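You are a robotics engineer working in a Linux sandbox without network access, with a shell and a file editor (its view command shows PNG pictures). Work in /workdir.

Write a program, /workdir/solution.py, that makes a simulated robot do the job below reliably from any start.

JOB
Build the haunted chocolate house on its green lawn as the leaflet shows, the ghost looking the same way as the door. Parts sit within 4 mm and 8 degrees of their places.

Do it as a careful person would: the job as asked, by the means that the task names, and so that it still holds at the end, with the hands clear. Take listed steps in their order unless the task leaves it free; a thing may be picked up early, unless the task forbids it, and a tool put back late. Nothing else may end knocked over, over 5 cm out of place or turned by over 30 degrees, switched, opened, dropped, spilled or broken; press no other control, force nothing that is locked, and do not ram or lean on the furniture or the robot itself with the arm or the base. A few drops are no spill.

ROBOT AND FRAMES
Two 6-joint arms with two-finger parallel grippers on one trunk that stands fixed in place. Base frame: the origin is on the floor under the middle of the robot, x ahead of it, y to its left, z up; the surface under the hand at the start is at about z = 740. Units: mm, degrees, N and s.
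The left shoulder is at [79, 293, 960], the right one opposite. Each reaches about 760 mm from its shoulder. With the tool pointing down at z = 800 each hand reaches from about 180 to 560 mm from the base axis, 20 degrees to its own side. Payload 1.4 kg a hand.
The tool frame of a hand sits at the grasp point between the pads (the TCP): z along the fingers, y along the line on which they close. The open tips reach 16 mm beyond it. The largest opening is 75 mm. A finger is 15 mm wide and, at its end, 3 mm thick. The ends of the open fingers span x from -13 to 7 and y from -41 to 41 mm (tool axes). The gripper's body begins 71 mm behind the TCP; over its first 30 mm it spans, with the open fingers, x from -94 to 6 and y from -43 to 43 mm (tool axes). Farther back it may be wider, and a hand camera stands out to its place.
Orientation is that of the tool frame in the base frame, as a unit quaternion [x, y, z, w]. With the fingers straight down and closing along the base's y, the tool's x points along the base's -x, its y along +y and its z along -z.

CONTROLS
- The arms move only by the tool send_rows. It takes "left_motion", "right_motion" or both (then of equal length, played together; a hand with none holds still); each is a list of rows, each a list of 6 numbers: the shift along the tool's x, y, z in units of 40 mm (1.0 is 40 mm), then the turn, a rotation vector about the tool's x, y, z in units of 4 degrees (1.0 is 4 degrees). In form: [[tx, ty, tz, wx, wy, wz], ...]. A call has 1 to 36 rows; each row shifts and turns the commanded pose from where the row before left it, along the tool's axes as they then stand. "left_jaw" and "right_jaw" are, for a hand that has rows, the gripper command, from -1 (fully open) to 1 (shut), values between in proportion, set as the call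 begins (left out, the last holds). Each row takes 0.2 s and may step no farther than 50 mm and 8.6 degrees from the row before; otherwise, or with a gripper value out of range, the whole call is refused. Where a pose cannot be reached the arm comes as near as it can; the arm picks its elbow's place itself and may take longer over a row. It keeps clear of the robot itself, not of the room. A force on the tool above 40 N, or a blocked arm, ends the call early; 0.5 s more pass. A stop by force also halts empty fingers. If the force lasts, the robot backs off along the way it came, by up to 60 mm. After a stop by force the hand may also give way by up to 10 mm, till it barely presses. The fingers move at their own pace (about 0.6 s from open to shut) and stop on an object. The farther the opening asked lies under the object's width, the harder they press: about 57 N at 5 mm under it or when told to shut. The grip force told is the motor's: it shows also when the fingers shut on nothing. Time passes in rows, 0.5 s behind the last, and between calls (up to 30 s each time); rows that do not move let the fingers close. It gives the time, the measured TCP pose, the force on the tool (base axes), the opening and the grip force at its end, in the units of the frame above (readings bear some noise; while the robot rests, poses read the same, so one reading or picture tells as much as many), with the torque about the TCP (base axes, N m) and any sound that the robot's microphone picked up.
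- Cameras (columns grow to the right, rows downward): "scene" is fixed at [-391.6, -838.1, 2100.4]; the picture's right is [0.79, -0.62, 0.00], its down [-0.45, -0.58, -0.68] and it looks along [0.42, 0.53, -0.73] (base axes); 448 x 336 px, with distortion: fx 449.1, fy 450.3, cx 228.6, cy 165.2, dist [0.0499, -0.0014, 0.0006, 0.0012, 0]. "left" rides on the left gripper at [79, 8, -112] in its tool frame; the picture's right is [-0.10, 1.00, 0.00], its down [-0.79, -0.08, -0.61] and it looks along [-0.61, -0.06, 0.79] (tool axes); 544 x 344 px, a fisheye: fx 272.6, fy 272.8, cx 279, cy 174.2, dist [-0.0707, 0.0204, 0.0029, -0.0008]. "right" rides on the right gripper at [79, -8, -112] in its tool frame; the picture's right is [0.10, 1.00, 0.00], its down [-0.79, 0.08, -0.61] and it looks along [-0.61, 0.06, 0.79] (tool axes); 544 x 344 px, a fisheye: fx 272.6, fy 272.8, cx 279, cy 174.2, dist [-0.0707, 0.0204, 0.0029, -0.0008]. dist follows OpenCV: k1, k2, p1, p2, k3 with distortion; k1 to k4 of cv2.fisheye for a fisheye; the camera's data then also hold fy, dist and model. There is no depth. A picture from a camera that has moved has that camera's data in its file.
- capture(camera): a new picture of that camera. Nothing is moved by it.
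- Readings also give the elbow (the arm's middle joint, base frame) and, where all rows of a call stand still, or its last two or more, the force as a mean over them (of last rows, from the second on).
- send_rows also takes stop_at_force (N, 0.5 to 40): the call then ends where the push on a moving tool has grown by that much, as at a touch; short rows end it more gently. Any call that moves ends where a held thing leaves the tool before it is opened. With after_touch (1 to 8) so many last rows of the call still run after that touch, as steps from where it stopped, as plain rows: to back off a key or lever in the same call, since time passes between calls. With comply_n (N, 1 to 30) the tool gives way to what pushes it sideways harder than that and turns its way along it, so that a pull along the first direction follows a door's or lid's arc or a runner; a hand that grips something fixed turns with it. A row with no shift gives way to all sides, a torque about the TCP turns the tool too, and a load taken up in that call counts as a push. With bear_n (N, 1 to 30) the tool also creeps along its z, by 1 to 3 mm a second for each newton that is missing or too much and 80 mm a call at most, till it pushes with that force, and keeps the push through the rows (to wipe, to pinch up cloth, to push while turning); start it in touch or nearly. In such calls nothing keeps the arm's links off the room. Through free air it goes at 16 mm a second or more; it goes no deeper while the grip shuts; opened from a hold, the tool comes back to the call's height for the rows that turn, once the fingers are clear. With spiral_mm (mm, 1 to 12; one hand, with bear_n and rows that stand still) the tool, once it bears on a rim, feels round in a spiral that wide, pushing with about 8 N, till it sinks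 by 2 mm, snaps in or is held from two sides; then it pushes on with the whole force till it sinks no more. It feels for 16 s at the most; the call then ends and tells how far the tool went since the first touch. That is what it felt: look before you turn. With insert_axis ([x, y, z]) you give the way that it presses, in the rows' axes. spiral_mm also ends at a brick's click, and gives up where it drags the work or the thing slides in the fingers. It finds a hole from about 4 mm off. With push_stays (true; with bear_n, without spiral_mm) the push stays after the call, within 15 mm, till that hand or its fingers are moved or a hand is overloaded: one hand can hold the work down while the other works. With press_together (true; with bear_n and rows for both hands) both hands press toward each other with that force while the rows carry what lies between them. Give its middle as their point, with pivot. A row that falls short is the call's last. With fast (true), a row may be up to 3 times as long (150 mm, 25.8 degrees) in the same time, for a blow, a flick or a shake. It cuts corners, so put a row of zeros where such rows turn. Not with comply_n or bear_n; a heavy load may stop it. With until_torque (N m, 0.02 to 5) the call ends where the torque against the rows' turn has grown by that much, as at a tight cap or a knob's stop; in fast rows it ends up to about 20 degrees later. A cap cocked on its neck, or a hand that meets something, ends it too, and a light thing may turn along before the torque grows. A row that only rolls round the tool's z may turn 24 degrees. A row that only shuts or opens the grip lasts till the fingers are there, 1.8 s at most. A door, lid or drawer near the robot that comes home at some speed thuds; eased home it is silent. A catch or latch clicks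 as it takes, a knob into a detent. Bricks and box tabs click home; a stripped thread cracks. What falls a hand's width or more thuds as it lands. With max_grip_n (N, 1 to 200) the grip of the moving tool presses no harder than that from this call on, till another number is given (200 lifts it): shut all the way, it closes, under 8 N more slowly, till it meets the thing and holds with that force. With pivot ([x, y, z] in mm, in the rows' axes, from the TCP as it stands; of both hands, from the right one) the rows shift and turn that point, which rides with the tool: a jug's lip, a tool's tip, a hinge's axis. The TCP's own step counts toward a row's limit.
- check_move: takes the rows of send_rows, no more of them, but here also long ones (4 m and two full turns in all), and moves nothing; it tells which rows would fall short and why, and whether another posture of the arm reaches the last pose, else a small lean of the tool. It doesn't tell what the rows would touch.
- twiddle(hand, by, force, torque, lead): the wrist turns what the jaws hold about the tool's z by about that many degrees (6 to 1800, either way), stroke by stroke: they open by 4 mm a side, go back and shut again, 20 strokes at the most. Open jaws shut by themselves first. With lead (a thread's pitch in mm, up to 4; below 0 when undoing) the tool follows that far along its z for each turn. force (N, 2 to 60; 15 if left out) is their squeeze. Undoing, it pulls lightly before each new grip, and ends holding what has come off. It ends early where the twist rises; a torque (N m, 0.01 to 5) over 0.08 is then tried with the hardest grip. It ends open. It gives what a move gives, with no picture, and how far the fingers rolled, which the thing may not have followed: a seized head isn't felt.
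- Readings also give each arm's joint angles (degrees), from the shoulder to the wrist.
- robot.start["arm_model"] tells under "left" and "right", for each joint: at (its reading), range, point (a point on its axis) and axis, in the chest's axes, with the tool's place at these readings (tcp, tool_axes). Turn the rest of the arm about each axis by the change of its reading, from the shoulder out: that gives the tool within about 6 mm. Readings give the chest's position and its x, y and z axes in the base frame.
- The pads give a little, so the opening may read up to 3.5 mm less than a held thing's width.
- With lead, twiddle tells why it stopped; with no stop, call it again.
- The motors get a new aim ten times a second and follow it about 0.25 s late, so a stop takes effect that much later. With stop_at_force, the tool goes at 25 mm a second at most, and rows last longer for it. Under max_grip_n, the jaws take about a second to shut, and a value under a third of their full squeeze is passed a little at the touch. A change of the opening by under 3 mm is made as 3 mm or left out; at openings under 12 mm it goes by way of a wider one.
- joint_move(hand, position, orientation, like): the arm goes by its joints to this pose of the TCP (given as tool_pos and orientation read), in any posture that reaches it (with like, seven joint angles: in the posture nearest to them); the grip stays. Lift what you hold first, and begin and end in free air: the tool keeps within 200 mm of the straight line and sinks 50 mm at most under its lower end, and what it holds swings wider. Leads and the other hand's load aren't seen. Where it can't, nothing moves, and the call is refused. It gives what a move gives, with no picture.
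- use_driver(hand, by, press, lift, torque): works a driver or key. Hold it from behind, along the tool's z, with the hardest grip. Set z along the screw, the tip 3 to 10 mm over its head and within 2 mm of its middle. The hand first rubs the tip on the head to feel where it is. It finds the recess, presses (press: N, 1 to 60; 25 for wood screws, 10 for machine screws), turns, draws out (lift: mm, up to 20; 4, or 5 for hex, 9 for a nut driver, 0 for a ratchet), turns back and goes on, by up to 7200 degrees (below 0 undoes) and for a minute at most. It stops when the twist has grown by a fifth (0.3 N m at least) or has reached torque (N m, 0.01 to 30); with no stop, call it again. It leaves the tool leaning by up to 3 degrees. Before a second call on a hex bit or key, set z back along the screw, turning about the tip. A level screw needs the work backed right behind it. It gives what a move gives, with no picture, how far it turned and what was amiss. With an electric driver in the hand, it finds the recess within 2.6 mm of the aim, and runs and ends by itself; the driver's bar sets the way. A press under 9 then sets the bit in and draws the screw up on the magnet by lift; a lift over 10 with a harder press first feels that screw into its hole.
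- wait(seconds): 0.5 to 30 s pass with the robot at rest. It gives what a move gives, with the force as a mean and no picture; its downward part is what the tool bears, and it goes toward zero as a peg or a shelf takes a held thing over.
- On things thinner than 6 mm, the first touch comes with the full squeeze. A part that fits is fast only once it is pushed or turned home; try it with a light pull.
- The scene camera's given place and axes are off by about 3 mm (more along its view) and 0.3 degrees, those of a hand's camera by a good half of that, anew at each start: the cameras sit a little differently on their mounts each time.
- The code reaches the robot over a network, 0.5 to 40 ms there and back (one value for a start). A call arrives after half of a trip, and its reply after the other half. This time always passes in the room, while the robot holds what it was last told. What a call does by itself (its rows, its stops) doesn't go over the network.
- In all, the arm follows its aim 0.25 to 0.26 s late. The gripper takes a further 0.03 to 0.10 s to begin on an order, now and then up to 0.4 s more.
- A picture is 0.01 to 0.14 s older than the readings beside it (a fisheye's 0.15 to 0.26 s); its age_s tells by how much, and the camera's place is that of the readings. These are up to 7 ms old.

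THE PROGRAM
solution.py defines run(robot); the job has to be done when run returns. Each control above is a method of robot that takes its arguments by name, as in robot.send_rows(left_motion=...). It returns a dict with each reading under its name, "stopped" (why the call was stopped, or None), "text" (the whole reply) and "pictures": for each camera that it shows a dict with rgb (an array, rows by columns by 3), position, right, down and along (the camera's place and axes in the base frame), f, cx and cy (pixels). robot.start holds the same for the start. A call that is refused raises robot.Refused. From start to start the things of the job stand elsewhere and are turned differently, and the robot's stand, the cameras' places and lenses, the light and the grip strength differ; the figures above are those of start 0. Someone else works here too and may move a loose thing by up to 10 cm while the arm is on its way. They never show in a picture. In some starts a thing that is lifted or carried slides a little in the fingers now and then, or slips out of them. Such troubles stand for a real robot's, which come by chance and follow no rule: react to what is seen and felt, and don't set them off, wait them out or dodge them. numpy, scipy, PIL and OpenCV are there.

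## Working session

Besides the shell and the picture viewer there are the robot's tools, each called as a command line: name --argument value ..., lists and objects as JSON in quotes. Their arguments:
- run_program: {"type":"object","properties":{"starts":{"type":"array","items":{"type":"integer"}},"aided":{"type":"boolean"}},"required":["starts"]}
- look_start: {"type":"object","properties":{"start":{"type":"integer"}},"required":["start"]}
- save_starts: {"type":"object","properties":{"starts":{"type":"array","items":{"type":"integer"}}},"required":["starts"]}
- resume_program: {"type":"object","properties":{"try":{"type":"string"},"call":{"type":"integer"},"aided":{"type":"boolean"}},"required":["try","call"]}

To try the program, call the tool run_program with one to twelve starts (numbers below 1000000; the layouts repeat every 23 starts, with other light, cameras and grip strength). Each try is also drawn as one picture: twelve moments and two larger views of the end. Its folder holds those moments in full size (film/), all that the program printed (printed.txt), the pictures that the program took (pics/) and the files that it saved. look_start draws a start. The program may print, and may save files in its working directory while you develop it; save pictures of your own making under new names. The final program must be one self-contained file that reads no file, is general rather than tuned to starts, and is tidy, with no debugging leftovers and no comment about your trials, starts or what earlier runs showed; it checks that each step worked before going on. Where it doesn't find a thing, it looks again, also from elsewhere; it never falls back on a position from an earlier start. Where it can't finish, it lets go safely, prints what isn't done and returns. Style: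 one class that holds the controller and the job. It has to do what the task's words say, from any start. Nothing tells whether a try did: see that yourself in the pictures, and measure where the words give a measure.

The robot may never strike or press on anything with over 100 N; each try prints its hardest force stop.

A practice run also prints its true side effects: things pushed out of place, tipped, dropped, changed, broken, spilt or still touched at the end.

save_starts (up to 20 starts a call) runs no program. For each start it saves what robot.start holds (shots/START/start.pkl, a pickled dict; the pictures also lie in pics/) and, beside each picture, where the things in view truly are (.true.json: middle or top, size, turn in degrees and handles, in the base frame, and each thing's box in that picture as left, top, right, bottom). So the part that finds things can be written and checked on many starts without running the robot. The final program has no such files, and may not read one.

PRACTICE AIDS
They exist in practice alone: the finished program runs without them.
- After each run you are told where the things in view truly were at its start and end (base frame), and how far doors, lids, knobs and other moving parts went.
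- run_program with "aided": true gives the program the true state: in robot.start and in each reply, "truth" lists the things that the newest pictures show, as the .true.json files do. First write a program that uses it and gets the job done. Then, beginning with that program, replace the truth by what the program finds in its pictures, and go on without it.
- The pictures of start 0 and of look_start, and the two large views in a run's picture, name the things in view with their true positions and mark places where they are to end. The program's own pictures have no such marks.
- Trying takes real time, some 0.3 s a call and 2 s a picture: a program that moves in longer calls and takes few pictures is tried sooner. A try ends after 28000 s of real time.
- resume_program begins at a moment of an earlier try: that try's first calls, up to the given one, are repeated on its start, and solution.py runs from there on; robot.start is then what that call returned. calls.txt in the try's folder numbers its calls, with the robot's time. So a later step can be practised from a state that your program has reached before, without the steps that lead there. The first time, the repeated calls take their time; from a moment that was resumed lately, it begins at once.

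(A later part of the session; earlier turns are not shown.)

```bash
cd /workdir; export OMP_NUM_THREADS=1 OPENBLAS_NUM_THREADS=1; sleep 20; cat > cal3.py <<'E'
from lk import *
from scipy.optimize import least_squares
D=[o for f in sorted(glob.glob('v/cam_019*.pkl')) for o in pickle.load(open(f,'rb'))]
start=pickle.load(open('shots/19/start.pkl','rb'));b=Dev(Proxy(Record(start=start,Refused=ValueError)))
MOUNT={h:a.mount.copy() for h,a in b.arms.items()}
for h in SIDE: MOUNT[h][:3,3]=79,7.7*SIDE[h],-112.4
def torques(h,q):
    F=np.array(arm_frames(h,q))
    masses=[(1,(0,0,130),1.2),(2,(120,0,50),1.0),(3,(0,0,-40),.4),(4,(0,0,0),.4),(6,(-35,0,-110),.9)]
    t=np.zeros((len(q),6))
    for j in range(6):
        ax=F[j][:,:3,JOINT_AXES[j]]*joint_signs(h)[j]
        for i,p,m in masses:
            if i>=j:
                r=apply(F[i],np.array(p,float))[:,0]-F[j][:,:3,3]
                t[:,j]+=(np.cross(r/1000,[0,0,-9.8*m])*ax).sum(1)
    return t
def predict(h,q,dq,tq,p):
    g=lambda k,n:p.get(k,np.zeros(n))
    qq=q+g('off',6)+g('sag',6)*tq+g('scale',6)*(q-[0,35,80,60,90,0])/57.3+g('back',6)*np.tanh(dq/1.0)+g('play',6)*np.tanh(tq/.1)
    if 'sin' in p: qq=qq+p['sin']*np.sin(np.radians(q))+p['cos']*np.cos(np.radians(q))
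    angles=(qq-[0,0,90,90,90,0])*joint_signs(h)
    links=(shift(60,300*SIDE[h],960),shift(20),shift(z=UPPER_ARM),shift(FOREARM[0],0,FOREARM[1]),shift(z=-WRIST),np.eye(4))
    T=as_pose(g('base',6));L=g('links',36).reshape(6,6)
    for k in range(6): T=T@links[k]@(as_pose(L[k]) if 'links' in p else np.eye(4))@turn(JOINT_AXES[k],angles[:,k])
    return T@WRIST_TO_TOOL@as_pose(g('flange',6))@MOUNT[h]
PRI=dict(off=[2.5]*6,base=[7,5,5,.4,.4,.3],flange=[3,3,4,.5,.5,.5],sag=[1,1,1,2,2,2],scale=[2]*6,back=[.3]*6,play=[1]*6,sin=[1.5]*6,cos=[1.5]*6,links=[2,2,2,.4,.4,.4]*6)
def fit(S,names,pri=PRI,noise=(.7,.12),mean={}):
    h=S[0]['hand'];q=np.array([o['q'] for o in S]);dq=np.array([o['dq'] for o in S]);tq=torques(h,q)
    inv=np.linalg.inv(np.array([o['pose'] for o in S]))
    W=np.array([np.linalg.cholesky(np.linalg.inv(o['cov']+spread(*[noise[0]]*3,*[noise[1]]*3))).T for o in S])
    sizes=[len(pri[n]) for n in names];sd=np.concatenate([pri[n] for n in names]);mu=np.concatenate([mean.get(n,np.zeros(len(pri[n]))) for n in names])
    un=lambda x:dict(zip(names,np.split(x*sd+mu,np.cumsum(sizes)[:-1])))
    def raw(x):
        E=inv@predict(h,q,dq,tq,un(x));return np.c_[E[:,:3,3],Rotation.from_matrix(E[:,:3,:3]).as_rotvec(degrees=True)]
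    def res(x):
        r=np.einsum('nij,nj->ni',W,raw(x));w=1/(1+(r**2).sum(1)/30)**.5
        return np.r_[(r*w[:,None]).ravel(),x]
    s=least_squares(res,np.zeros(len(sd)),method='lm')
    E=raw(s.x);room=np.einsum('nij,nj->ni',np.linalg.inv(inv)[:,:3,:3],E[:,:3])
    ev=2*s.cost+np.linalg.slogdet(s.jac.T@s.jac)[1]
    return un(s.x),room,E[:,3:],ev
G={}
for o in D: G.setdefault((o['run'][4:],o['hand']),[]).append(o)
G={k:v for k,v in G.items() if len(v)>=20}
if __name__=='__main__':
    B=['off','base','flange']
    for names in (['off'],['off','flange'],B,B+['sag'],B+['scale'],B+['back'],B+['play'],B+['sin','cos'],B+['links'],B+['sag','back','play']):
        R=[fit(S,names) for S in G.values()]
        print(names,'ev %.0f'%sum(r[3] for r in R),np.vstack([r[1] for r in R]).std(0).round(2).tolist(),np.vstack([r[2] for r in R]).std(0).round(2).tolist(),flush=True)
    print({k:len(v) for k,v in G.items()})
E
time python3 cal3.py
```

```text
['off'] ev 10214 [3.87, 5.16, 3.48] [0.61, 0.45, 0.37]
['off', 'flange'] ev 9011 [4.03, 5.16, 3.11] [0.58, 0.45, 0.35]
['off', 'base', 'flange'] ev 5332 [2.07, 1.59, 2.23] [0.5, 0.4, 0.3]
['off', 'base', 'flange', 'sag'] ev 5286 [2.08, 1.53, 2.25] [0.48, 0.39, 0.3]
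['off', 'base', 'flange', 'scale'] ev 5375 [2.03, 1.5, 2.22] [0.48, 0.39, 0.3]
['off', 'base', 'flange', 'back'] ev 5430 [2.06, 1.52, 2.22] [0.5, 0.4, 0.3]
['off', 'base', 'flange', 'play'] ev 5312 [2.06, 1.59, 2.23] [0.48, 0.38, 0.3]
['off', 'base', 'flange', 'sin', 'cos'] ev 5428 [1.99, 1.47, 2.22] [0.47, 0.39, 0.29]
['off', 'base', 'flange', 'links'] ev 5234 [1.96, 1.44, 2.16] [0.49, 0.38, 0.29]
['off', 'base', 'flange', 'sag', 'back', 'play'] ev 5488 [2.06, 1.46, 2.24] [0.47, 0.38, 0.29]
{('start0', 'left'): 48, ('start1', 'right'): 31, ('start1', 'left'): 48, ('start10', 'right'): 32, ('start10', 'left'): 47, ('start2', 'left'): 75, ('start3', 'left'): 31, ('start4', 'left'): 80, ('start5', 'left'): 25, ('start6', 'left'): 52, ('start7', 'left'): 21, ('start8', 'left'): 41, ('start9', 'left'): 23}
real	0m12.972s
user	0m12.909s
sys	0m0.052s
```

```bash
cd /workdir; export OMP_NUM_THREADS=1 OPENBLAS_NUM_THREADS=1; cat > a.py <<'E'
from cal3 import *
B=['off','base','flange']
for k,S in G.items():
    p,r,a,ev=fit(S,B)
    print(k[0][5:],k[1][0],len(S),'off',p['off'],'base',p['base'],'fl',p['flange'],'mad',1.48*np.median(abs(r),0),'max %.0f'%length(r).max())
S=G['start2','left'];p,r,a,ev=fit(S,B)
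for o,rr,aa in zip(S,r,a):
    if length(rr)>4 or o['n'] in(251,480,482,484): print(o['n'],o['q'],o['pose'][:3,3],rr,aa,'%.2f'%o['support'],o['shown'],np.sqrt(np.diag(o['cov']))[:3])
E
python3 a.py | sed -E 's/ +/ /g'
```

```text
0 l 48 off [ 0.3 1. 0.5 -0.5 2.1 0.1] base [19.4 -2.4 -1.6 -0. -1.2 -0.2] fl [ 1.1 0.6 -2.5 -0.2 -0.2 -0. ] mad [0.9 1.2 0.8] max 4
1 r 31 off [-0. 1. -0. 2.3 0.8 1.6] base [22.1 2.2 -4.5 0.2 -0.8 0.2] fl [ 4. 2.6 -6.8 -0.4 0.1 0. ] mad [0.6 1. 0.6] max 6
1 l 48 off [0.2 0.4 0.6 0.3 1.7 0.5] base [10.8 -2.3 -0.8 0. -0.4 -0.1] fl [ 4.1 1.5 -6.8 -0.3 -0.3 -0.1] mad [1.2 1.4 1. ] max 5
10 r 32 off [-0.3 -0.1 -0.1 4.9 -0.2 2.2] base [ 22.2 -1.8 -12.7 -0.1 -0.3 0.2] fl [-1.8 1.6 -4.1 -0.2 -0.2 0.1] mad [0.8 1.1 0.6] max 5
10 l 47 off [ 0.3 0.7 0. -2.6 1.2 -0.4] base [ 4.8 1.6 -1.3 0.2 -0.9 -0. ] fl [ 1.3 3. -3.3 -0. -0.2 -0. ] mad [1. 0.9 0.6] max 8
2 l 75 off [ 0. 0.4 -0. 5.3 1.2 -0.7] base [29.8 1.8 -9.7 0.2 -0.6 -0.3] fl [ 0.7 0.2 -4.4 -0.3 -0.1 0. ] mad [1.8 2.1 1.2] max 25
3 l 31 off [-0.4 1.1 -0.2 3.5 -0.5 0.2] base [28.2 2.6 -7. 0.2 -1. -0.3] fl [ 1.6 -0. -5.1 -0. 0.1 -0. ] mad [1.2 1.5 0.7] max 12
4 l 80 off [ 0. 1.1 -0.2 -3.2 0.3 0.4] base [ 0.2 -1.4 -1.9 -0. -0.9 -0. ] fl [ 1.3 1.9 -8.2 0.2 -0. -0.1] mad [1.2 1.2 0.6] max 11
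5 l 25 off [ 0.3 0.8 0.3 -0.6 1.2 1.7] base [11. -0.5 -0.2 -0. -0.7 -0.1] fl [ 1.8 1.8 -4. -0.2 0.2 -0.1] mad [0.8 1.9 1.4] max 6
6 l 52 off [-0.1 1.5 -0.4 1. -0.4 3. ] base [21.8 4.1 -1.8 0.1 -1. -0.2] fl [ 2.5 0.6 -2.4 0.2 0.1 -0.1] mad [1.6 0.7 1.1] max 7
7 l 21 off [-0.6 0.5 -0.3 2.6 -0.9 -1.3] base [10.8 2.5 0.9 0.3 0. -0.1] fl [ 4.1 1.7 -0.5 0.3 0.1 0. ] mad [2.4 0.7 1.2] max 10
8 l 41 off [ 0.2 0.4 -0.1 -0.3 1.5 0.7] base [ 4.9 0.2 -4.3 0.2 -0.4 -0. ] fl [ 1. -0.7 -4. -0.2 0.1 -0. ] mad [0.9 1. 0.7] max 5
9 l 23 off [ 0.5 1.4 0.1 -2.5 2.9 -1.9] base [ 8.7 -4.8 -1.3 0. -1.1 -0.1] fl [ 2.6 -0.3 -7.6 -0.1 -0.1 0.1] mad [0.9 0.9 0.7] max 3
155 [-29.8 58.3 37.7 78.6 80.8 88.7] [ 561.8 422.2 1027.5] [ 3.1 2.2 -6.7] [0.2 0.8 1. ] 0.65 98 [3.5 5.4 4.1]
157 [-30.4 60.9 34.7 78.2 80.8 88.6] [ 582.5 438.3 1031.9] [-12.6 -5.5 -20.7] [-0.2 1. 0.5] 0.93 80 [6. 5.9 4.1]
169 [-20. 55.9 39.9 78.7 80.6 -81.1] [488.9 568. 994.6] [3.9 0.4 1.3] [-0.1 -0.4 -0.1] 0.81 347 [0.9 0.7 0.6]
175 [-23.8 62. 41.2 71.8 80.8 -85.3] [494.9 602. 937.3] [1.8 3.6 2.2] [-0.2 0.3 0.2] 0.90 248 [0.9 0.8 0.7]
217 [ 47.9 64. 30.8 45.7 65.2 -28.8] [440.7 -42.9 915.7] [ 7. -5. 10.5] [-2.7 0.5 1.3] 0.98 190 [0.7 1. 0.7]
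249 [ 11.2 -11.4 129.6 7.5 96.4 7.8] [305.5 253.4 978.9] [-4.6 -0.9 -5.8] [-0.9 0.3 -0.2] 0.91 138 [0.9 0.6 0.8]
251 [31.6 57.5 35.2 57. 88.3 0.9] [442.2 82.8 964.8] [ 7.9 -5.8 13. ] [-3.8 0.1 0. ] 0.85 111 [0.8 0.9 0.8]
253 [30.7 37.7 67. 54.7 87.9 -0.4] [ 385.7 125.2 1009.8] [-2.5 2.1 -4.7] [ 2. -0.1 -0.3] 0.93 147 [0.8 0.9 0.7]
263 [31.2 54.9 42.7 54.3 87.6 -0.4] [440.8 83.1 968.2] [3.6 2.8 0.4] [-0.6 -2.3 1.2] 0.87 82 [2.5 0.9 1.1]
267 [31.7 58.6 48.6 44.1 87.8 0.7] [435.9 86.5 899.4] [ 16.3 -11. 11.9] [ 5.7 -1.5 1.8] 0.79 117 [2.8 1.1 0.6]
272 [32.5 56.7 44. 53.2 94. 15.2] [422.5 55.9 947.9] [ 3.9 -2.9 1.6] [ 0.6 0.2 -0.1] 0.82 194 [0.7 0.8 0.7]
280 [ 3.5 35.3 69.6 52. 73.2 -38. ] [ 471.9 337.6 1008.8] [ -5.8 1.9 -10.4] [ 1.7 -1.1 -1.8] 0.90 212 [0.6 0.5 0.6]
322 [-29.8 37.2 89.5 64.1 89.3 -1.1] [302.5 429.2 984.2] [-1.5 7.1 -4. ] [ 0.2 -1.7 -0.6] 0.62 353 [1. 1.4 0.9]
324 [-29.8 41. 91.4 58.8 89.2 -0.8] [300.5 431.5 951.3] [ 2.4 5.1 -3.6] [ 0.6 -1.3 -0.2] 0.65 344 [1.1 1.4 1.1]
469 [ 36.1 20.3 126.2 19.8 95.4 -54. ] [350.6 240.6 912.3] [-3.8 0.1 -2.5] [-0.1 0.8 0.6] 0.86 222 [0.5 0.5 0.4]
473 [ 32.3 28.3 117.6 28.4 89. -57.3] [374.2 241.1 895.8] [-2.9 2.2 -3.3] [-0.3 0.6 0.7] 0.92 156 [0.5 0.5 0.4]
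480 [ 3.7 -1.3 140.3 36.1 88.5 -12.7] [183.7 326.1 947.3] [0.4 1.1 0.8] [ 0.3 -0.1 -0.4] 0.91 179 [0.7 1.1 0.6]
482 [ 2. 10.2 141.8 24. 85.7 -15.5] [196.8 331.2 899.9] [1.2 1.8 1.2] [ 0.6 -0.3 -0.4] 0.88 168 [0.6 0.8 0.4]
486 [ 3. 13.2 139.8 24.9 84. -15.2] [198.7 325.6 923. ] [ 5.6 3. -24.6] [-3.4 -2.4 0.7] 0.65 162 [0.8 1.1 0.8]
492 [ -4. -16. 135.7 57.3 83.9 -6.3] [ 150.1 316. 1024.4] [-7.5 4.5 -7.8] [-1.6 -0.4 -0.5] 0.89 162 [2.1 3.5 1. ]
620 [ 15.8 63.7 34.1 70.9 83.7 -33.1] [493.1 251.6 943.3] [14.1 -2.5 13.7] [-2.9 1.8 1.7] 0.81 335 [0.6 0.5 0.4]
```

```bash
cd /workdir; export OMP_NUM_THREADS=1 OPENBLAS_NUM_THREADS=1; cat > a.py <<'E'
from cal3 import *
B=['off','base','flange']
pri=dict(PRI,base=[25,10,10,.4,.8,.3],flange=[3,3,5,.3,.3,.3])
P={k:fit(S,B,pri) for k,S in G.items()}
for name,T in [('start',shift(340,185,958)),('low',shift(400,200,800)),('far',shift(500,200,800)),('near',shift(300,200,800)),('wide',shift(400,300,850)),('high',shift(400,300,1000))]:
    E=[]
    for (run,h),(p,*_) in P.items():
        t=T.copy();t[1,3]*=SIDE[h];t=t@DOWN;q=arm_joints(h,t)[None]
        true=predict(h,q,0*q,0*q,p)[0]@np.linalg.inv(MOUNT[h])
        E.append(np.r_[true[:3,3]-t[:3,3],as_step(true@np.linalg.inv(t))[3:]]*[1,SIDE[h],1,SIDE[h],1,SIDE[h]])
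    print(name,np.mean(E,0),np.std(E,0))
logs={}
print('outliers')
for k,S in G.items():
    p,r,a,ev=P[k]
    log=logs.setdefault(k[0],pickle.load(open(f'runs/019_{k[0]}/calls.pkl','rb')))
    for o,rr,aa in zip(S,r,a):
        if length(rr)>6 and o['support']>.78 and np.sqrt(np.diag(o['cov']))[:3].max()<1.5:
            c=log[o['n']-2];rows=np.array(c[2][k[1]+'_motion']);h=k[1]
            print(k[0][5:],o['n'],o['q'].round(),'dq',o['dq'].round(),rr.round(),aa,len(rows),'T %.1f'%(c[3]['t']-[x for x in log[:o['n']-2] if 't' in x[3]][-1][3]['t']),'last',(length(rows[-4:,:3])*40).round(),(length(rows[-4:,3:])*4).round())
E
python3 a.py | sed -E 's/ +/ /g; s/\. / /g; s/\.\]/]/g'
```

```text
start [-0.8 1.2 2.3 1.4 0.4 0.3] [1.5 2.9 1.7 1.1 2.6 1.4]
low [-1 1.6 2.4 1.3 0.5 0.3] [1.8 2.3 1.6 1.1 2.7 1.4]
far [-1.2 1 2.4 1.2 0.6 0.3] [1.7 2.1 1.4 1.1 2.7 1.4]
near [-0.7 2.3 2.3 1.4 0.4 0.3] [1.9 2.9 1.8 1.1 2.7 1.4]
wide [-1.4 0.2 2.9 0.9 0.8 0.3] [1.8 1.8 1.6 1.2 2.6 1.4]
high [-1.4 0 2.9 0.9 0.8 0.3] [1.4 1.7 1.5 1.2 2.6 1.4]
outliers
10 120 [-18 23 112 48 90 99] dq [ 2 4 7 -11 -0 1] [ 3 3 -5] [0.1 1.1 0.7] 8 T 2.3 last [10 7 3 0] [0 0 0 0]
10 265 [ 10 8 143 27 83 -52] dq [-0 4 2 -6 -0 -0] [ 5 -1 -4] [-0.3 -1.4 -1.7] 6 T 2.0 last [7 5 2 0] [0 0 0 0]
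2 217 [ 48 64 31 46 65 -29] dq [ 34 42 -66 4 -26 -42] [ 7 -5 10] [-2.6 0.5 1.3] 17 T 4.6 last [24 12 0 0] [3 1 0 0]
2 249 [ 11 -11 130 8 96 8] dq [ 0 -0 -0 0 0 0] [-5 -1 -6] [-0.9 0.3 -0.2] 1 T 0.7 last [0] [0]
2 251 [32 57 35 57 88 1] dq [ 20 69 -94 49 -8 -7] [ 8 -6 13] [-3.8 0.1 0.1] 15 T 3.9 last [18 9 0 0] [2 1 0 0]
2 280 [ 4 35 70 52 73 -38] dq [-28 -27 38 -7 -21 -53] [ -6 2 -10] [ 1.7 -1.1 -1.8] 11 T 3.2 last [25 12 0 0] [3 1 0 0]
2 620 [ 16 64 34 71 84 -33] dq [ -33 33 -59 22 -12 -111] [14 -3 14] [-2.9 1.8 1.7] 17 T 4.0 last [18 9 0 0] [4 2 0 0]
3 180 [-16 50 66 61 90 67] dq [ -1 2 7 -10 0 -1] [ 3 4 -7] [0.4 1.3 1.4] 8 T 2.2 last [10 7 3 0] [0 0 0 0]
4 179 [-15 40 83 60 106 87] dq [-1 3 6 -9 0 -1] [ 3 10 -3] [ 0.8 2.6 -0.7] 8 T 2.3 last [10 7 3 0] [0 0 0 0]
4 282 [ 36 7 102 66 90 -3] dq [-19 -20 -0 21 3 16] [ 4 5 -0] [-0.1 -0.7 -0.1] 11 T 3.2 last [14 9 0 0] [5 2 0 0]
6 34 [ 25 -9 145 37 81 -77] dq [-0 -0 0 -0 -0 -0] [ 5 -3 -4] [-0.3 -0.1 -0.3] 1 T 0.7 last [0] [0]
```

```bash
cd /workdir; export OMP_NUM_THREADS=1 OPENBLAS_NUM_THREADS=1; grep -E '^\[(216|250|279|619|252) .*play' runs/019_start2/log.txt | sed -E 's/ +/ /g'; python3 - <<'E'
s=open('cal3.py').read()
s=s.replace("    return T@WRIST_TO_TOOL@as_pose(g('flange',6))@MOUNT[h]","""    T=T@WRIST_TO_TOOL
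    if 'alpha' in p or 'poff' in p:
        N=(as_pose(g('base',6))@arm_frames(h,q+g('poff',6))[-1])[:,:3,3]
        T[:,:3,3]=N+g('alpha',1)*(T[:,:3,3]-N)
    return T@as_pose(g('flange',6))@MOUNT[h]""").replace("PRI=dict(","PRI=dict(alpha=[1.],poff=[.6]*6,")
open('cal3.py','w').write(s)
E
cat > a.py <<'E'
from cal3 import *
B=['off','base','flange']
wide=dict(PRI,base=[25,10,10,.4,.8,.3],flange=[3,3,5,.3,.3,.3])
nar=dict(PRI,base=[5,4,4,.4,.8,.3],flange=[3,3,5,.3,.3,.3])
for names,pri in ((B,wide),(B+['alpha'],wide),(B+['poff'],nar),(B+['sag'],wide),(B+['links'],wide),(B+['back'],wide),(B+['play'],wide)):
    R=[fit(S,names,pri) for S in G.values()]
    print(names[3:],'ev %.0f'%sum(r[3] for r in R),(1.48*np.median(abs(np.vstack([r[1] for r in R])),0)).round(2).tolist(),(1.48*np.median(abs(np.vstack([r[2] for r in R])),0)).round(2).tolist(),flush=True)
    if len(names)>3 and names[3]!='links':
        v=np.array([r[0][names[3]] for r in R]);print('   ',v.mean(0).round(2).tolist(),v.std(0).round(2).tolist())
E
python3 a.py
```

```text
[216 259.3] play l 17 gap 43.3 lag [ 0.6 -1.3 0.6] [-0.1 -0.3 -0.1] F [-1.5, 1.5, -1.1] 
[250 309.7] play l 15 gap 63.6 lag [1.1 0.6 4.4] [-0.2 -0.9 -0.1] F [-3.0, 0.6, -1.1] 
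[252 312.0] play l 8 gap 75.1 lag [ 0.9 -0.3 3.7] [-0.2 -0.5 0.3] F [0.7, -1.2, 0.4] 
[279 346.1] play l 11 gap 38.1 lag [-0.8 0.5 1. ] [ 0.1 0.2 -0.2] F [1.0, 0.0, -0.6] 
[619 711.3] play l 17 gap 30.3 lag [-2.4 1.1 -3. ] [ 0.3 0.3 -0.3] F [0.9, 0.8, -1.4] 
[] ev 5251 [1.16, 1.2, 0.84] [0.22, 0.22, 0.18]
['alpha'] ev 5225 [1.17, 1.09, 0.79] [0.22, 0.21, 0.18]
    [1.13] [0.25]
['poff'] ev 5607 [1.27, 1.11, 0.86] [0.22, 0.21, 0.18]
    [-0.09, 0.81, -0.03, 0.9, 0.68, 0.0] [0.3, 0.46, 0.36, 2.39, 1.02, 0.06]
['sag'] ev 5198 [1.16, 1.15, 0.78] [0.19, 0.2, 0.16]
    [0.0, 0.05, -0.03, 0.29, 0.39, -1.19] [0.0, 0.02, 0.05, 0.18, 0.21, 1.58]
['links'] ev 5227 [1.11, 1.08, 0.76] [0.21, 0.19, 0.17]
['back'] ev 5355 [1.12, 1.09, 0.83] [0.21, 0.21, 0.17]
    [-0.11, 0.0, 0.0, -0.04, -0.04, -0.03] [0.02, 0.03, 0.03, 0.03, 0.05, 0.04]
['play'] ev 5225 [1.09, 1.19, 0.8] [0.19, 0.2, 0.17]
    [0.0, 0.13, 0.01, 0.13, 0.09, -0.39] [0.0, 0.07, 0.04, 0.07, 0.08, 0.48]
```

```bash
cd /workdir
cat > solution.py <<'E'
import numpy as np
def run(robot):
    h='left'
    a=robot.capture(camera=h)['pictures'][h]
    r=robot.wait(seconds=1.0)
    print(robot.start['left_tool_pos'],r['left_tool_pos'],robot.start['left_joint angles'],r['left_joint angles'])
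    b=robot.capture(camera=h)['pictures'][h]
    print(a['position'],b['position'],a['age_s'],b['age_s'])
E
```

```text
(no output)
```

resume_program --try "019_start2" --call 216 --aided true

```text
start 2: the program ran to its end; ended at 261 s after 3 calls; force stops 0; side effects: none; picture: runs/020_start2/film.png
truly, at the start (base frame, mm): chocolate lawn middle [461.0, 221.0, 748.0], turned -1.0 degrees; moon gable middle [529.0, 514.0, 807.0], turned -62.0 degrees; door gable middle [486.0, 491.0, 807.0], turned -62.0 degrees; purple roof middle [448.0, -196.0, 786.0], turned -85.0 degrees; side wall middle [444.0, 469.0, 780.0], turned -62.0 degrees; side wall middle [401.0, 447.0, 780.0], turned -62.0 degrees; round tower middle [544.0, 9.0, 799.0], turned -52.0 degrees; purple spire middle [284.0, -206.0, 772.0], turned 41.0 degrees; tombstone middle [346.0, 449.0, 770.0], turned -62.0 degrees; tombstone middle [372.0, 400.0, 770.0], turned -62.0 degrees; chocolate ghost middle [323.0, -12.0, 769.0], turned 73.0 degrees; chocolate pumpkin middle [256.0, 294.0, 763.0], turned -29.0 degrees; slotted block middle [444.0, 469.0, 749.0], turned -62.0 degrees; leaflet middle [783.0, 161.0, 873.0], turned -91.0 degrees
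truly, at the end (base frame, mm): chocolate lawn middle [461.0, 221.0, 748.0], turned -1.0 degrees; moon gable middle [436.0, 284.0, 805.0], turned -1.0 degrees; door gable middle [435.0, 203.0, 805.0], turned -1.0 degrees; purple roof middle [448.0, -196.0, 786.0], turned -85.0 degrees; side wall middle [487.0, 243.0, 778.0], turned -91.0 degrees; round tower middle [544.0, 9.0, 799.0], turned -52.0 degrees; purple spire middle [284.0, -206.0, 772.0], turned 41.0 degrees; tombstone middle [346.0, 449.0, 770.0], turned -62.0 degrees; tombstone middle [372.0, 400.0, 770.0], turned -62.0 degrees; chocolate ghost middle [323.0, -12.0, 769.0], turned 73.0 degrees; cake tin middle [780.0, -420.0, 777.0], turned -90.0 degrees
[441.6, -198.2, 910.1] [442.2, -198.7, 911.5] [48.0, 64.0, 0.0, 30.7, 45.7, 65.3, -28.8] [48.0, 64.0, 0.0, 30.5, 45.7, 65.3, -28.8]
[438.3 -64.2 933.6] [438.8 -64.5 934.3] 0.211 0.225
```

```bash
cd /workdir; export OMP_NUM_THREADS=1; ls runs/020_start2/pics | tail -5; python3 - <<'E'
import cv2,numpy as np,glob
fs=sorted(glob.glob('runs/020_start2/pics/*left.png'))[-2:];print(fs)
a,b=[cv2.imread(f,0) for f in fs]
p=cv2.goodFeaturesToTrack(a[:200,60:480],30,.05,10)+np.float32([60,0])
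q,st,_=cv2.calcOpticalFlowPyrLK(a,b,p,None)
print(np.median((q-p)[:,0],0),np.abs(q-p).max())
E
```

```text
249_left.json
249_left.png
251_left.json
251_left.png
['runs/020_start2/pics/249_left.png', 'runs/020_start2/pics/251_left.png']
[ -4.5383453 -13.221825 ] 25.451721
```

```bash
cd /workdir; export OMP_NUM_THREADS=1 OPENBLAS_NUM_THREADS=1; cat > col2.py <<'E'
from lk import *
out=[]
for run in sys.argv[2:]:
    log=pickle.load(open(f'runs/{run}/calls.pkl','rb'))
    caps=[c for c in log if c[1]=='capture']
    files=sorted(glob.glob(f'runs/{run}/pics/*.png'));files=files[len(files)-len(caps):]
    b=Dev(Proxy(Record(start=pickle.load(open('shots/19/start.pkl','rb')),Refused=ValueError)))
    for k,(n,_,args,rep) in enumerate(caps[:130]):
        if k<9 or k%5: continue
        b.resume(f'runs/{run}/ck{n-1:03d}_look.pkl');arm=b.arms[args['camera']]
        d=json.load(open(files[k][:-4]+'.json'));d['rgb']=np.array(Image.open(files[k]).convert('RGB'))
        view=b.make_view(arm,d)
        for th in b.things:
            if th.kind not in('leaflet','fingertips') and b.known(th) and (th.parent is None or th is arm.held):
                if b.try_fit(view,th,0.5)>.5:
                    line,m,q,left=view.fits[-1]
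                    px=line.pixels+(m-left)[:,None]*line.normals
                    s=[shades(sample(view.rgb,(px+o*line.normals)[None])[0])-view.table for o in(-2,2)]
                    out.append(np.c_[line.owner,line.inner,line.outer,line.crease,q,left,s[0],s[1]])
np.save(sys.argv[1],np.vstack(out))
E
(python3 col2.py /tmp/k1.npy 019_start{1,4,0,7} &) ; python3 col2.py /tmp/k2.npy 019_start{10,2,8,3}; sleep 15; cat > a.py <<'E'
from lk import *
np.set_printoptions(precision=2)
A=np.vstack([np.load('/tmp/k1.npy'),np.load('/tmp/k2.npy')]);N=list(COLOURS)+['any']
met=(A[:,4]>.12)&(abs(A[:,5])<1)
for i,o,c in np.unique(A[:,1:4],axis=0).astype(int):
    s=(A[:,1]==i)&(A[:,2]==o)&(A[:,3]==c)
    if s.sum()<250: continue
    u=s&(A[:,4]<=.12)
    li=likeness(A[u,6:9],i)**2;lo=likeness(A[u,9:12],o)**2 if o>=0 else 1-.8*likeness(A[u,9:12],i)**3
    print('%-7s %-7s %d n=%5d met %.2f weak %.2f'%(N[i],N[o],c,s.sum(),met[s].mean(),u.sum()/s.sum()),'in %.2f'%np.median(li),np.median(A[u,6:9],0),'out %.2f'%np.median(lo),np.median(A[u,9:12],0))
E
python3 a.py 2>/dev/null
```

```text
green   any     0 n=  953 met 0.84 weak 0.07 in 0.06 [-0.75 -0.16 -0.16] out 1.00 [-0.09 -0.03  0.03]
green   moss    0 n=  433 met 0.75 weak 0.18 in 0.69 [-0.45 -0.67 -0.08] out 0.49 [-0.98 -0.48 -0.04]
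green   grey    0 n=10779 met 0.93 weak 0.05 in 0.03 [-0.19 -0.15  0.29] out 0.85 [-0.16 -0.15  0.3 ]
moss    grey    0 n=  522 met 0.95 weak 0.04 in 0.60 [-1.05 -0.47 -0.06] out 0.42 [-0.47 -0.25  0.21]
hole    green   0 n=16752 met 0.84 weak 0.10 in 0.63 [-1.   -0.44  0.06] out 0.56 [-0.33 -0.55  0.06]
grey    any     0 n=15296 met 0.81 weak 0.14 in 0.61 [-0.37 -0.16  0.16] out 0.82 [-0.14  0.01  0.02]
brown   any     0 n= 8536 met 0.86 weak 0.07 in 0.48 [-0.99  0.14 -0.15] out 0.77 [-0.35  0.02  0.  ]
brown   green   0 n= 6490 met 0.78 weak 0.21 in 0.04 [-1.47 -0.23 -0.17] out 0.36 [-0.88 -0.54 -0.03]
brown   grey    0 n=  271 met 0.97 weak 0.02 in 0.09 [-1.44  0.04 -0.57] out 0.74 [-0.25 -0.13  0.21]
brown   brown   1 n= 1393 met 0.86 weak 0.06 in 0.93 [-0.96  0.14  0.11] out 0.15 [-1.09 -0.14 -0.09]
brown   purple  0 n= 1073 met 0.68 weak 0.29 in 0.10 [-1.45  0.28  0.5 ] out 0.72 [-0.74  0.16  0.85]
yellow  brown   0 n= 2737 met 0.44 weak 0.47 in 0.33 [-1.2  -0.02 -0.64] out 0.12 [-1.89 -0.09 -0.2 ]
orange  any     0 n= 1357 met 0.76 weak 0.10 in 0.14 [-1.3   0.38 -0.41] out 0.99 [-0.67  0.07 -0.02]
orange  brown   0 n=  372 met 0.44 weak 0.31 in 0.78 [-1.15  0.51 -0.87] out 0.16 [-1.57  0.43 -0.52]
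purple  any     0 n= 6848 met 0.93 weak 0.05 in 0.09 [-1.29  0.13  0.12] out 0.98 [-0.99  0.02  0.05]
purple  green   0 n= 1262 met 0.78 weak 0.19 in 0.85 [-0.69  0.14  0.89] out 0.12 [-0.42 -0.38  0.22]
purple  brown   0 n=  795 met 0.61 weak 0.34 in 0.86 [-0.82  0.19  0.91] out 0.07 [-2.07  0.1   0.38]
purple  paper   0 n=  573 met 0.55 weak 0.39 in 0.81 [-0.71  0.1   0.83] out 0.01 [-0.7  -0.05  0.35]
cream   any     0 n= 1113 met 0.86 weak 0.09 in 0.51 [-0.53  0.01  0.01] out 0.65 [-0.35  0.    0.03]
cream   brown   0 n=  407 met 0.53 weak 0.33 in 0.25 [-0.47 -0.11  0.16] out 0.30 [-1.68  0.04 -0.19]
```

```bash
cd /workdir; export OMP_NUM_THREADS=1 OPENBLAS_NUM_THREADS=1; cat > a.py <<'E'
from lk import *
import re
L=[]
for r in (0,1,10,4,2):
    for l in open(f'runs/019_start{r}/log.txt'):
        m=re.match(r'\[(\d+) .*look .*pump:(\d+)/(\d+)',l)
        if m and int(m[3])>48: L.append((f'019_start{r}',int(m[1])))
L=L[::max(1,len(L)//24)];print(len(L))
ims=[]
for run,n in L:
    b,arm=load(run,n);th=[t for t in b.things if t.kind=='pumpkin'][0]
    if th.pose is None: continue
    view=b.make_view(arm,b.robot.r.pic);b.loosen(th,spread(4,4,5,.5,.5,0));b.fit(view,[th]);b.loosen(th,spread(4,4,5,.5,.5,0));b.fit(view,[th])
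    view.fits=view.fits[-1:]
    p=between(b.place(arm.camera),b.place(th));c=to_pixels(view.lens,apply(p,np.array([0,0,23.])))[0];e=np.degrees(np.arcsin(unit(np.linalg.inv(p)[:3,3]-[0,0,23])[2]))
    s=int(34*272/length(p[:3,3]));im=draw(view,4);x,y=(c*4).astype(int)
    crop=cv2.getRectSubPix(im,(8*s,8*s),(float(x),float(y)));ims.append((e,cv2.putText(cv2.resize(crop,(330,330)),'%.0f'%e,(5,25),0,.8,(255,255,255),2)))
ims.sort(key=lambda v:v[0]);ims=[ims[int(k)][1] for k in np.linspace(0,len(ims)-1,5)]
cv2.imwrite('/tmp/m.png',np.hstack(ims))
E
python3 a.py
```

```text
24
```

View /tmp/m.png

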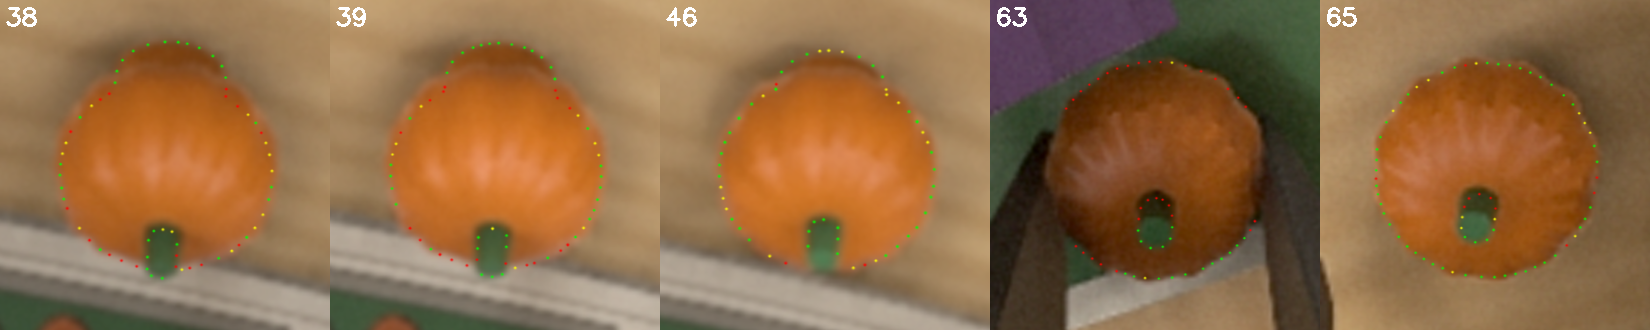

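```bash
cd /workdir; export OMP_NUM_THREADS=1 OPENBLAS_NUM_THREADS=1; cat > a.py <<'E'
from lk import *
import re
L=[]
for r in (0,1,10,4,2):
    for l in open(f'runs/019_start{r}/log.txt'):
        m=re.match(r'\[(\d+) .*look .*pump:(\d+)/(\d+)',l)
        if m and int(m[3])>42: L.append((r,int(m[1])))
L=[x for r in (0,1,10,4,2) for v in [[x for x in L if x[0]==r]] for x in v[:12:2]];print(len(L))
V=[]
for r,n in L:
    b,arm=load(f'019_start{r}',n);th=[t for t in b.things if t.kind=='pumpkin'][0]
    if th.pose is None: continue
    view=b.make_view(arm,b.robot.r.pic)
    for k in range(2): b.loosen(th,spread(4,4,5,.5,.5,0));s=b.fit(view,[th])
    b.loosen(th,spread(1,1,2,.3,.3,0))
    if s>.35:V.append((b,view,th,b.remember()))
def score(p):
    sh=model((lathe(arc(p[0],p[1],range(-60,0,20),height=p[2])+arc(p[0],p[1],range(0,81,20),height=p[3])),'orange'),peg(11,'orange'),(lathe([(p[4],37),(p[4],46)],sides=8),'green'))
    t=[]
    for b,view,th,m in V:
        b.restore(m);th.shape=sh;b.fit(view,[th]);line,mm,q,left=view.fits[-1];t.append(((q>.12)/(1+(left/.7)**2)).mean())
    return np.mean(t)
p=np.array([19.5,23.5,16.,15.5,2.7]);best=score(p);print(len(V),best,score([19.5,25,17.3,15.2,2.5]))
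for step in (1.5,.7):
    for k in (1,2,3,0,4):
        for s in (1,-1):
            while True:
                q=p.copy();q[k]+=s*step*[.4,1,1,1,.3][k];v=score(q)
                if v<=best:break
                p,best=q,v
    print(p.round(2).tolist(),best,flush=True)
E
time python3 a.py
```

```text
18
14 0.5800775181402879 0.6400587257158055
[19.5, 25.0, 22.0, 17.0, 2.25] 0.6956471217041802
[19.5, 25.0, 21.3, 17.7, 2.25] 0.7060840568912158
real	0m12.696s
user	0m12.498s
sys	0m0.192s
```

```bash
cd /workdir; export OMP_NUM_THREADS=1 OPENBLAS_NUM_THREADS=1; cat ed.py; python3 - <<'E'
import json,glob,collections,re
S=collections.defaultdict(set)
for n in range(23):
    for f in glob.glob(f'shots/{n}/pics/*.true.json'):
        d=json.load(open(f))
        for t in (d if isinstance(d,list) else d.get('things',d.get('truth',[]))):
            if not re.search('lawn|gable|roof|wall|tower|spire|tomb|ghost|pumpkin|block|leaflet',t['name']): S[t['name']].add((n,*map(int,t['centre'][:2])))
import pickle
for r in range(12):
    for c in pickle.load(open(f'runs/019_start{r}/calls.pkl','rb')):
        for t in c[3].get('truth') or []:
            if not re.search('lawn|gable|roof|wall|tower|spire|tomb|ghost|pumpkin|block|leaflet',t['name']): S[t['name']+str(t['size'])].add((r,*map(int,t['centre'][:2])))
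for k,v in S.items(): print(k,sorted(v))
E
cat pt.py | head -50
```

```text
class F:
    def __init__(s,name): s.f=f'/workdir/src/{name}.py' if '.' not in name else name;s.p=open(s.f).read()
    def sub(s,a,b):
        assert s.p.count(a)==1,(a,s.p.count(a));s.p=s.p.replace(a,b);open(s.f,'w').write(s.p);return s
    def cut(s,a,b,new):
        i=s.p.index(a);j=s.p.index(b,i);s.p=s.p[:i]+new+s.p[j:];open(s.f,'w').write(s.p);return s
cake tin[210.0, 207.0, 75.0] [(0, 780, -470), (1, 880, -570), (2, 780, -420), (4, 780, -470), (6, 830, -420), (8, 830, -420), (9, 780, -470), (10, 780, -520)]
utensil crock[125.0, 122.0, 160.0] [(0, 780, 700), (1, 880, 600), (2, 780, 750), (4, 780, 700), (6, 830, 750), (8, 830, 750), (9, 780, 700), (10, 780, 650)]
# planning-only test with a kinematic fake robot and true poses
import pickle,sys,time
for f in ('p1','p2','p3','p4'):
    src=(src if f!='p1' else '')+open(f'src/{f}.py').read()
open('/tmp/sol_pt.py','w').write(src); exec(compile(src,'/tmp/sol_pt.py','exec'))
from truth import truth
np.set_printoptions(precision=1,suppress=True,linewidth=200)
NAMES={'chocolate lawn':'lawn','slotted block':'block','purple roof':'roof','round tower':'tower','purple spire':'spire','chocolate ghost':'ghost','chocolate pumpkin':'pumpkin','leaflet':'leaflet'}
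def tpose(t): return shift(t['centre'][0],t['centre'][1],t['foot_top_z'][0])@turn(Z,t['yaw'])
class Fake:
    Refused=ValueError
    def __init__(s,st):
        s.start=pickle.load(open(f'shots/{st}/start.pkl','rb'));s.d=dict(s.start);s.t=0;s.calls=0;s.d['stopped']=None;s.d['text']=''
        s.T={}
        for h in SIDE:
            s.T[h]=shift(*s.d[h+'_tool_pos']);s.T[h][:3,:3]=Rotation.from_quat(s.d[h+'_orientation']).as_matrix()
    def send_rows(s,**k):
        s.calls+=1
        for h in SIDE:
            if h+'_motion' not in k: continue
            for r in k[h+'_motion']:
                r=np.array(r)*ROW
                assert length(r[:3])<50 and length(r[3:])<8.6,r
                s.T[h]=s.T[h]@as_pose(r);s.t+=.2
                q=arm_joints(h,s.T[h])
                if not joint_room(q)>-2: print('   BAD',h,q)
            s.t+=.5
            s.d[h+'_tool_pos']=s.T[h][:3,3];s.d[h+'_orientation']=Rotation.from_matrix(s.T[h][:3,:3]).as_quat()
            if h+'_jaw' in k: s.d[h+'_finger_gap']=s.width-.5 if k[h+'_jaw']>.99 else (1-k[h+'_jaw'])*37.5
        return dict(s.d)
class B(Builder):
    pics=0
    def look(s,arm):
        s.pics+=1
        return 1
    def make_view(s,*a): return 1
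    def calibrate(s,*a): pass
    def seek(s,th,views):
        T=[t for t in s.T if NAMES.get(t['name'])==th.kind]
        if T: s.reset(th,None,tpose(T[0]),spread(1,1,1,1,1,1))
        elif th.kind=='block': s.reset(th,None,shift(505,455,740)@turn(Z,-100),spread(1,1,1,1,1,1))
        elif th.kind=='leaflet': s.reset(th,None,shift(*s.lawn.pose[:3,3]+[285,-35,0])@turn(Z,-92),spread(1,1,1,1,1,1))
        th.face[90]=5
        return True
    def suppose(s,th,*a):
        f=th.face;super().suppose(th,*a);th.face=f
    def take(s,plan):
        s.robot.width=plan.grasp.width;g=plan.grasp.pose
        lean=np.degrees(np.arccos(-g[2,2]))*np.sign(g[2,0])
        s.o.append('%s:%s%+.0f%s/%.0f c%.1f'%(plan.thing.kind[:4],plan.arm.hand[0],lean,'E' if plan.grasp.width==72 else '',plan.start.gap-plan.grasp.width,plan.cost))
```

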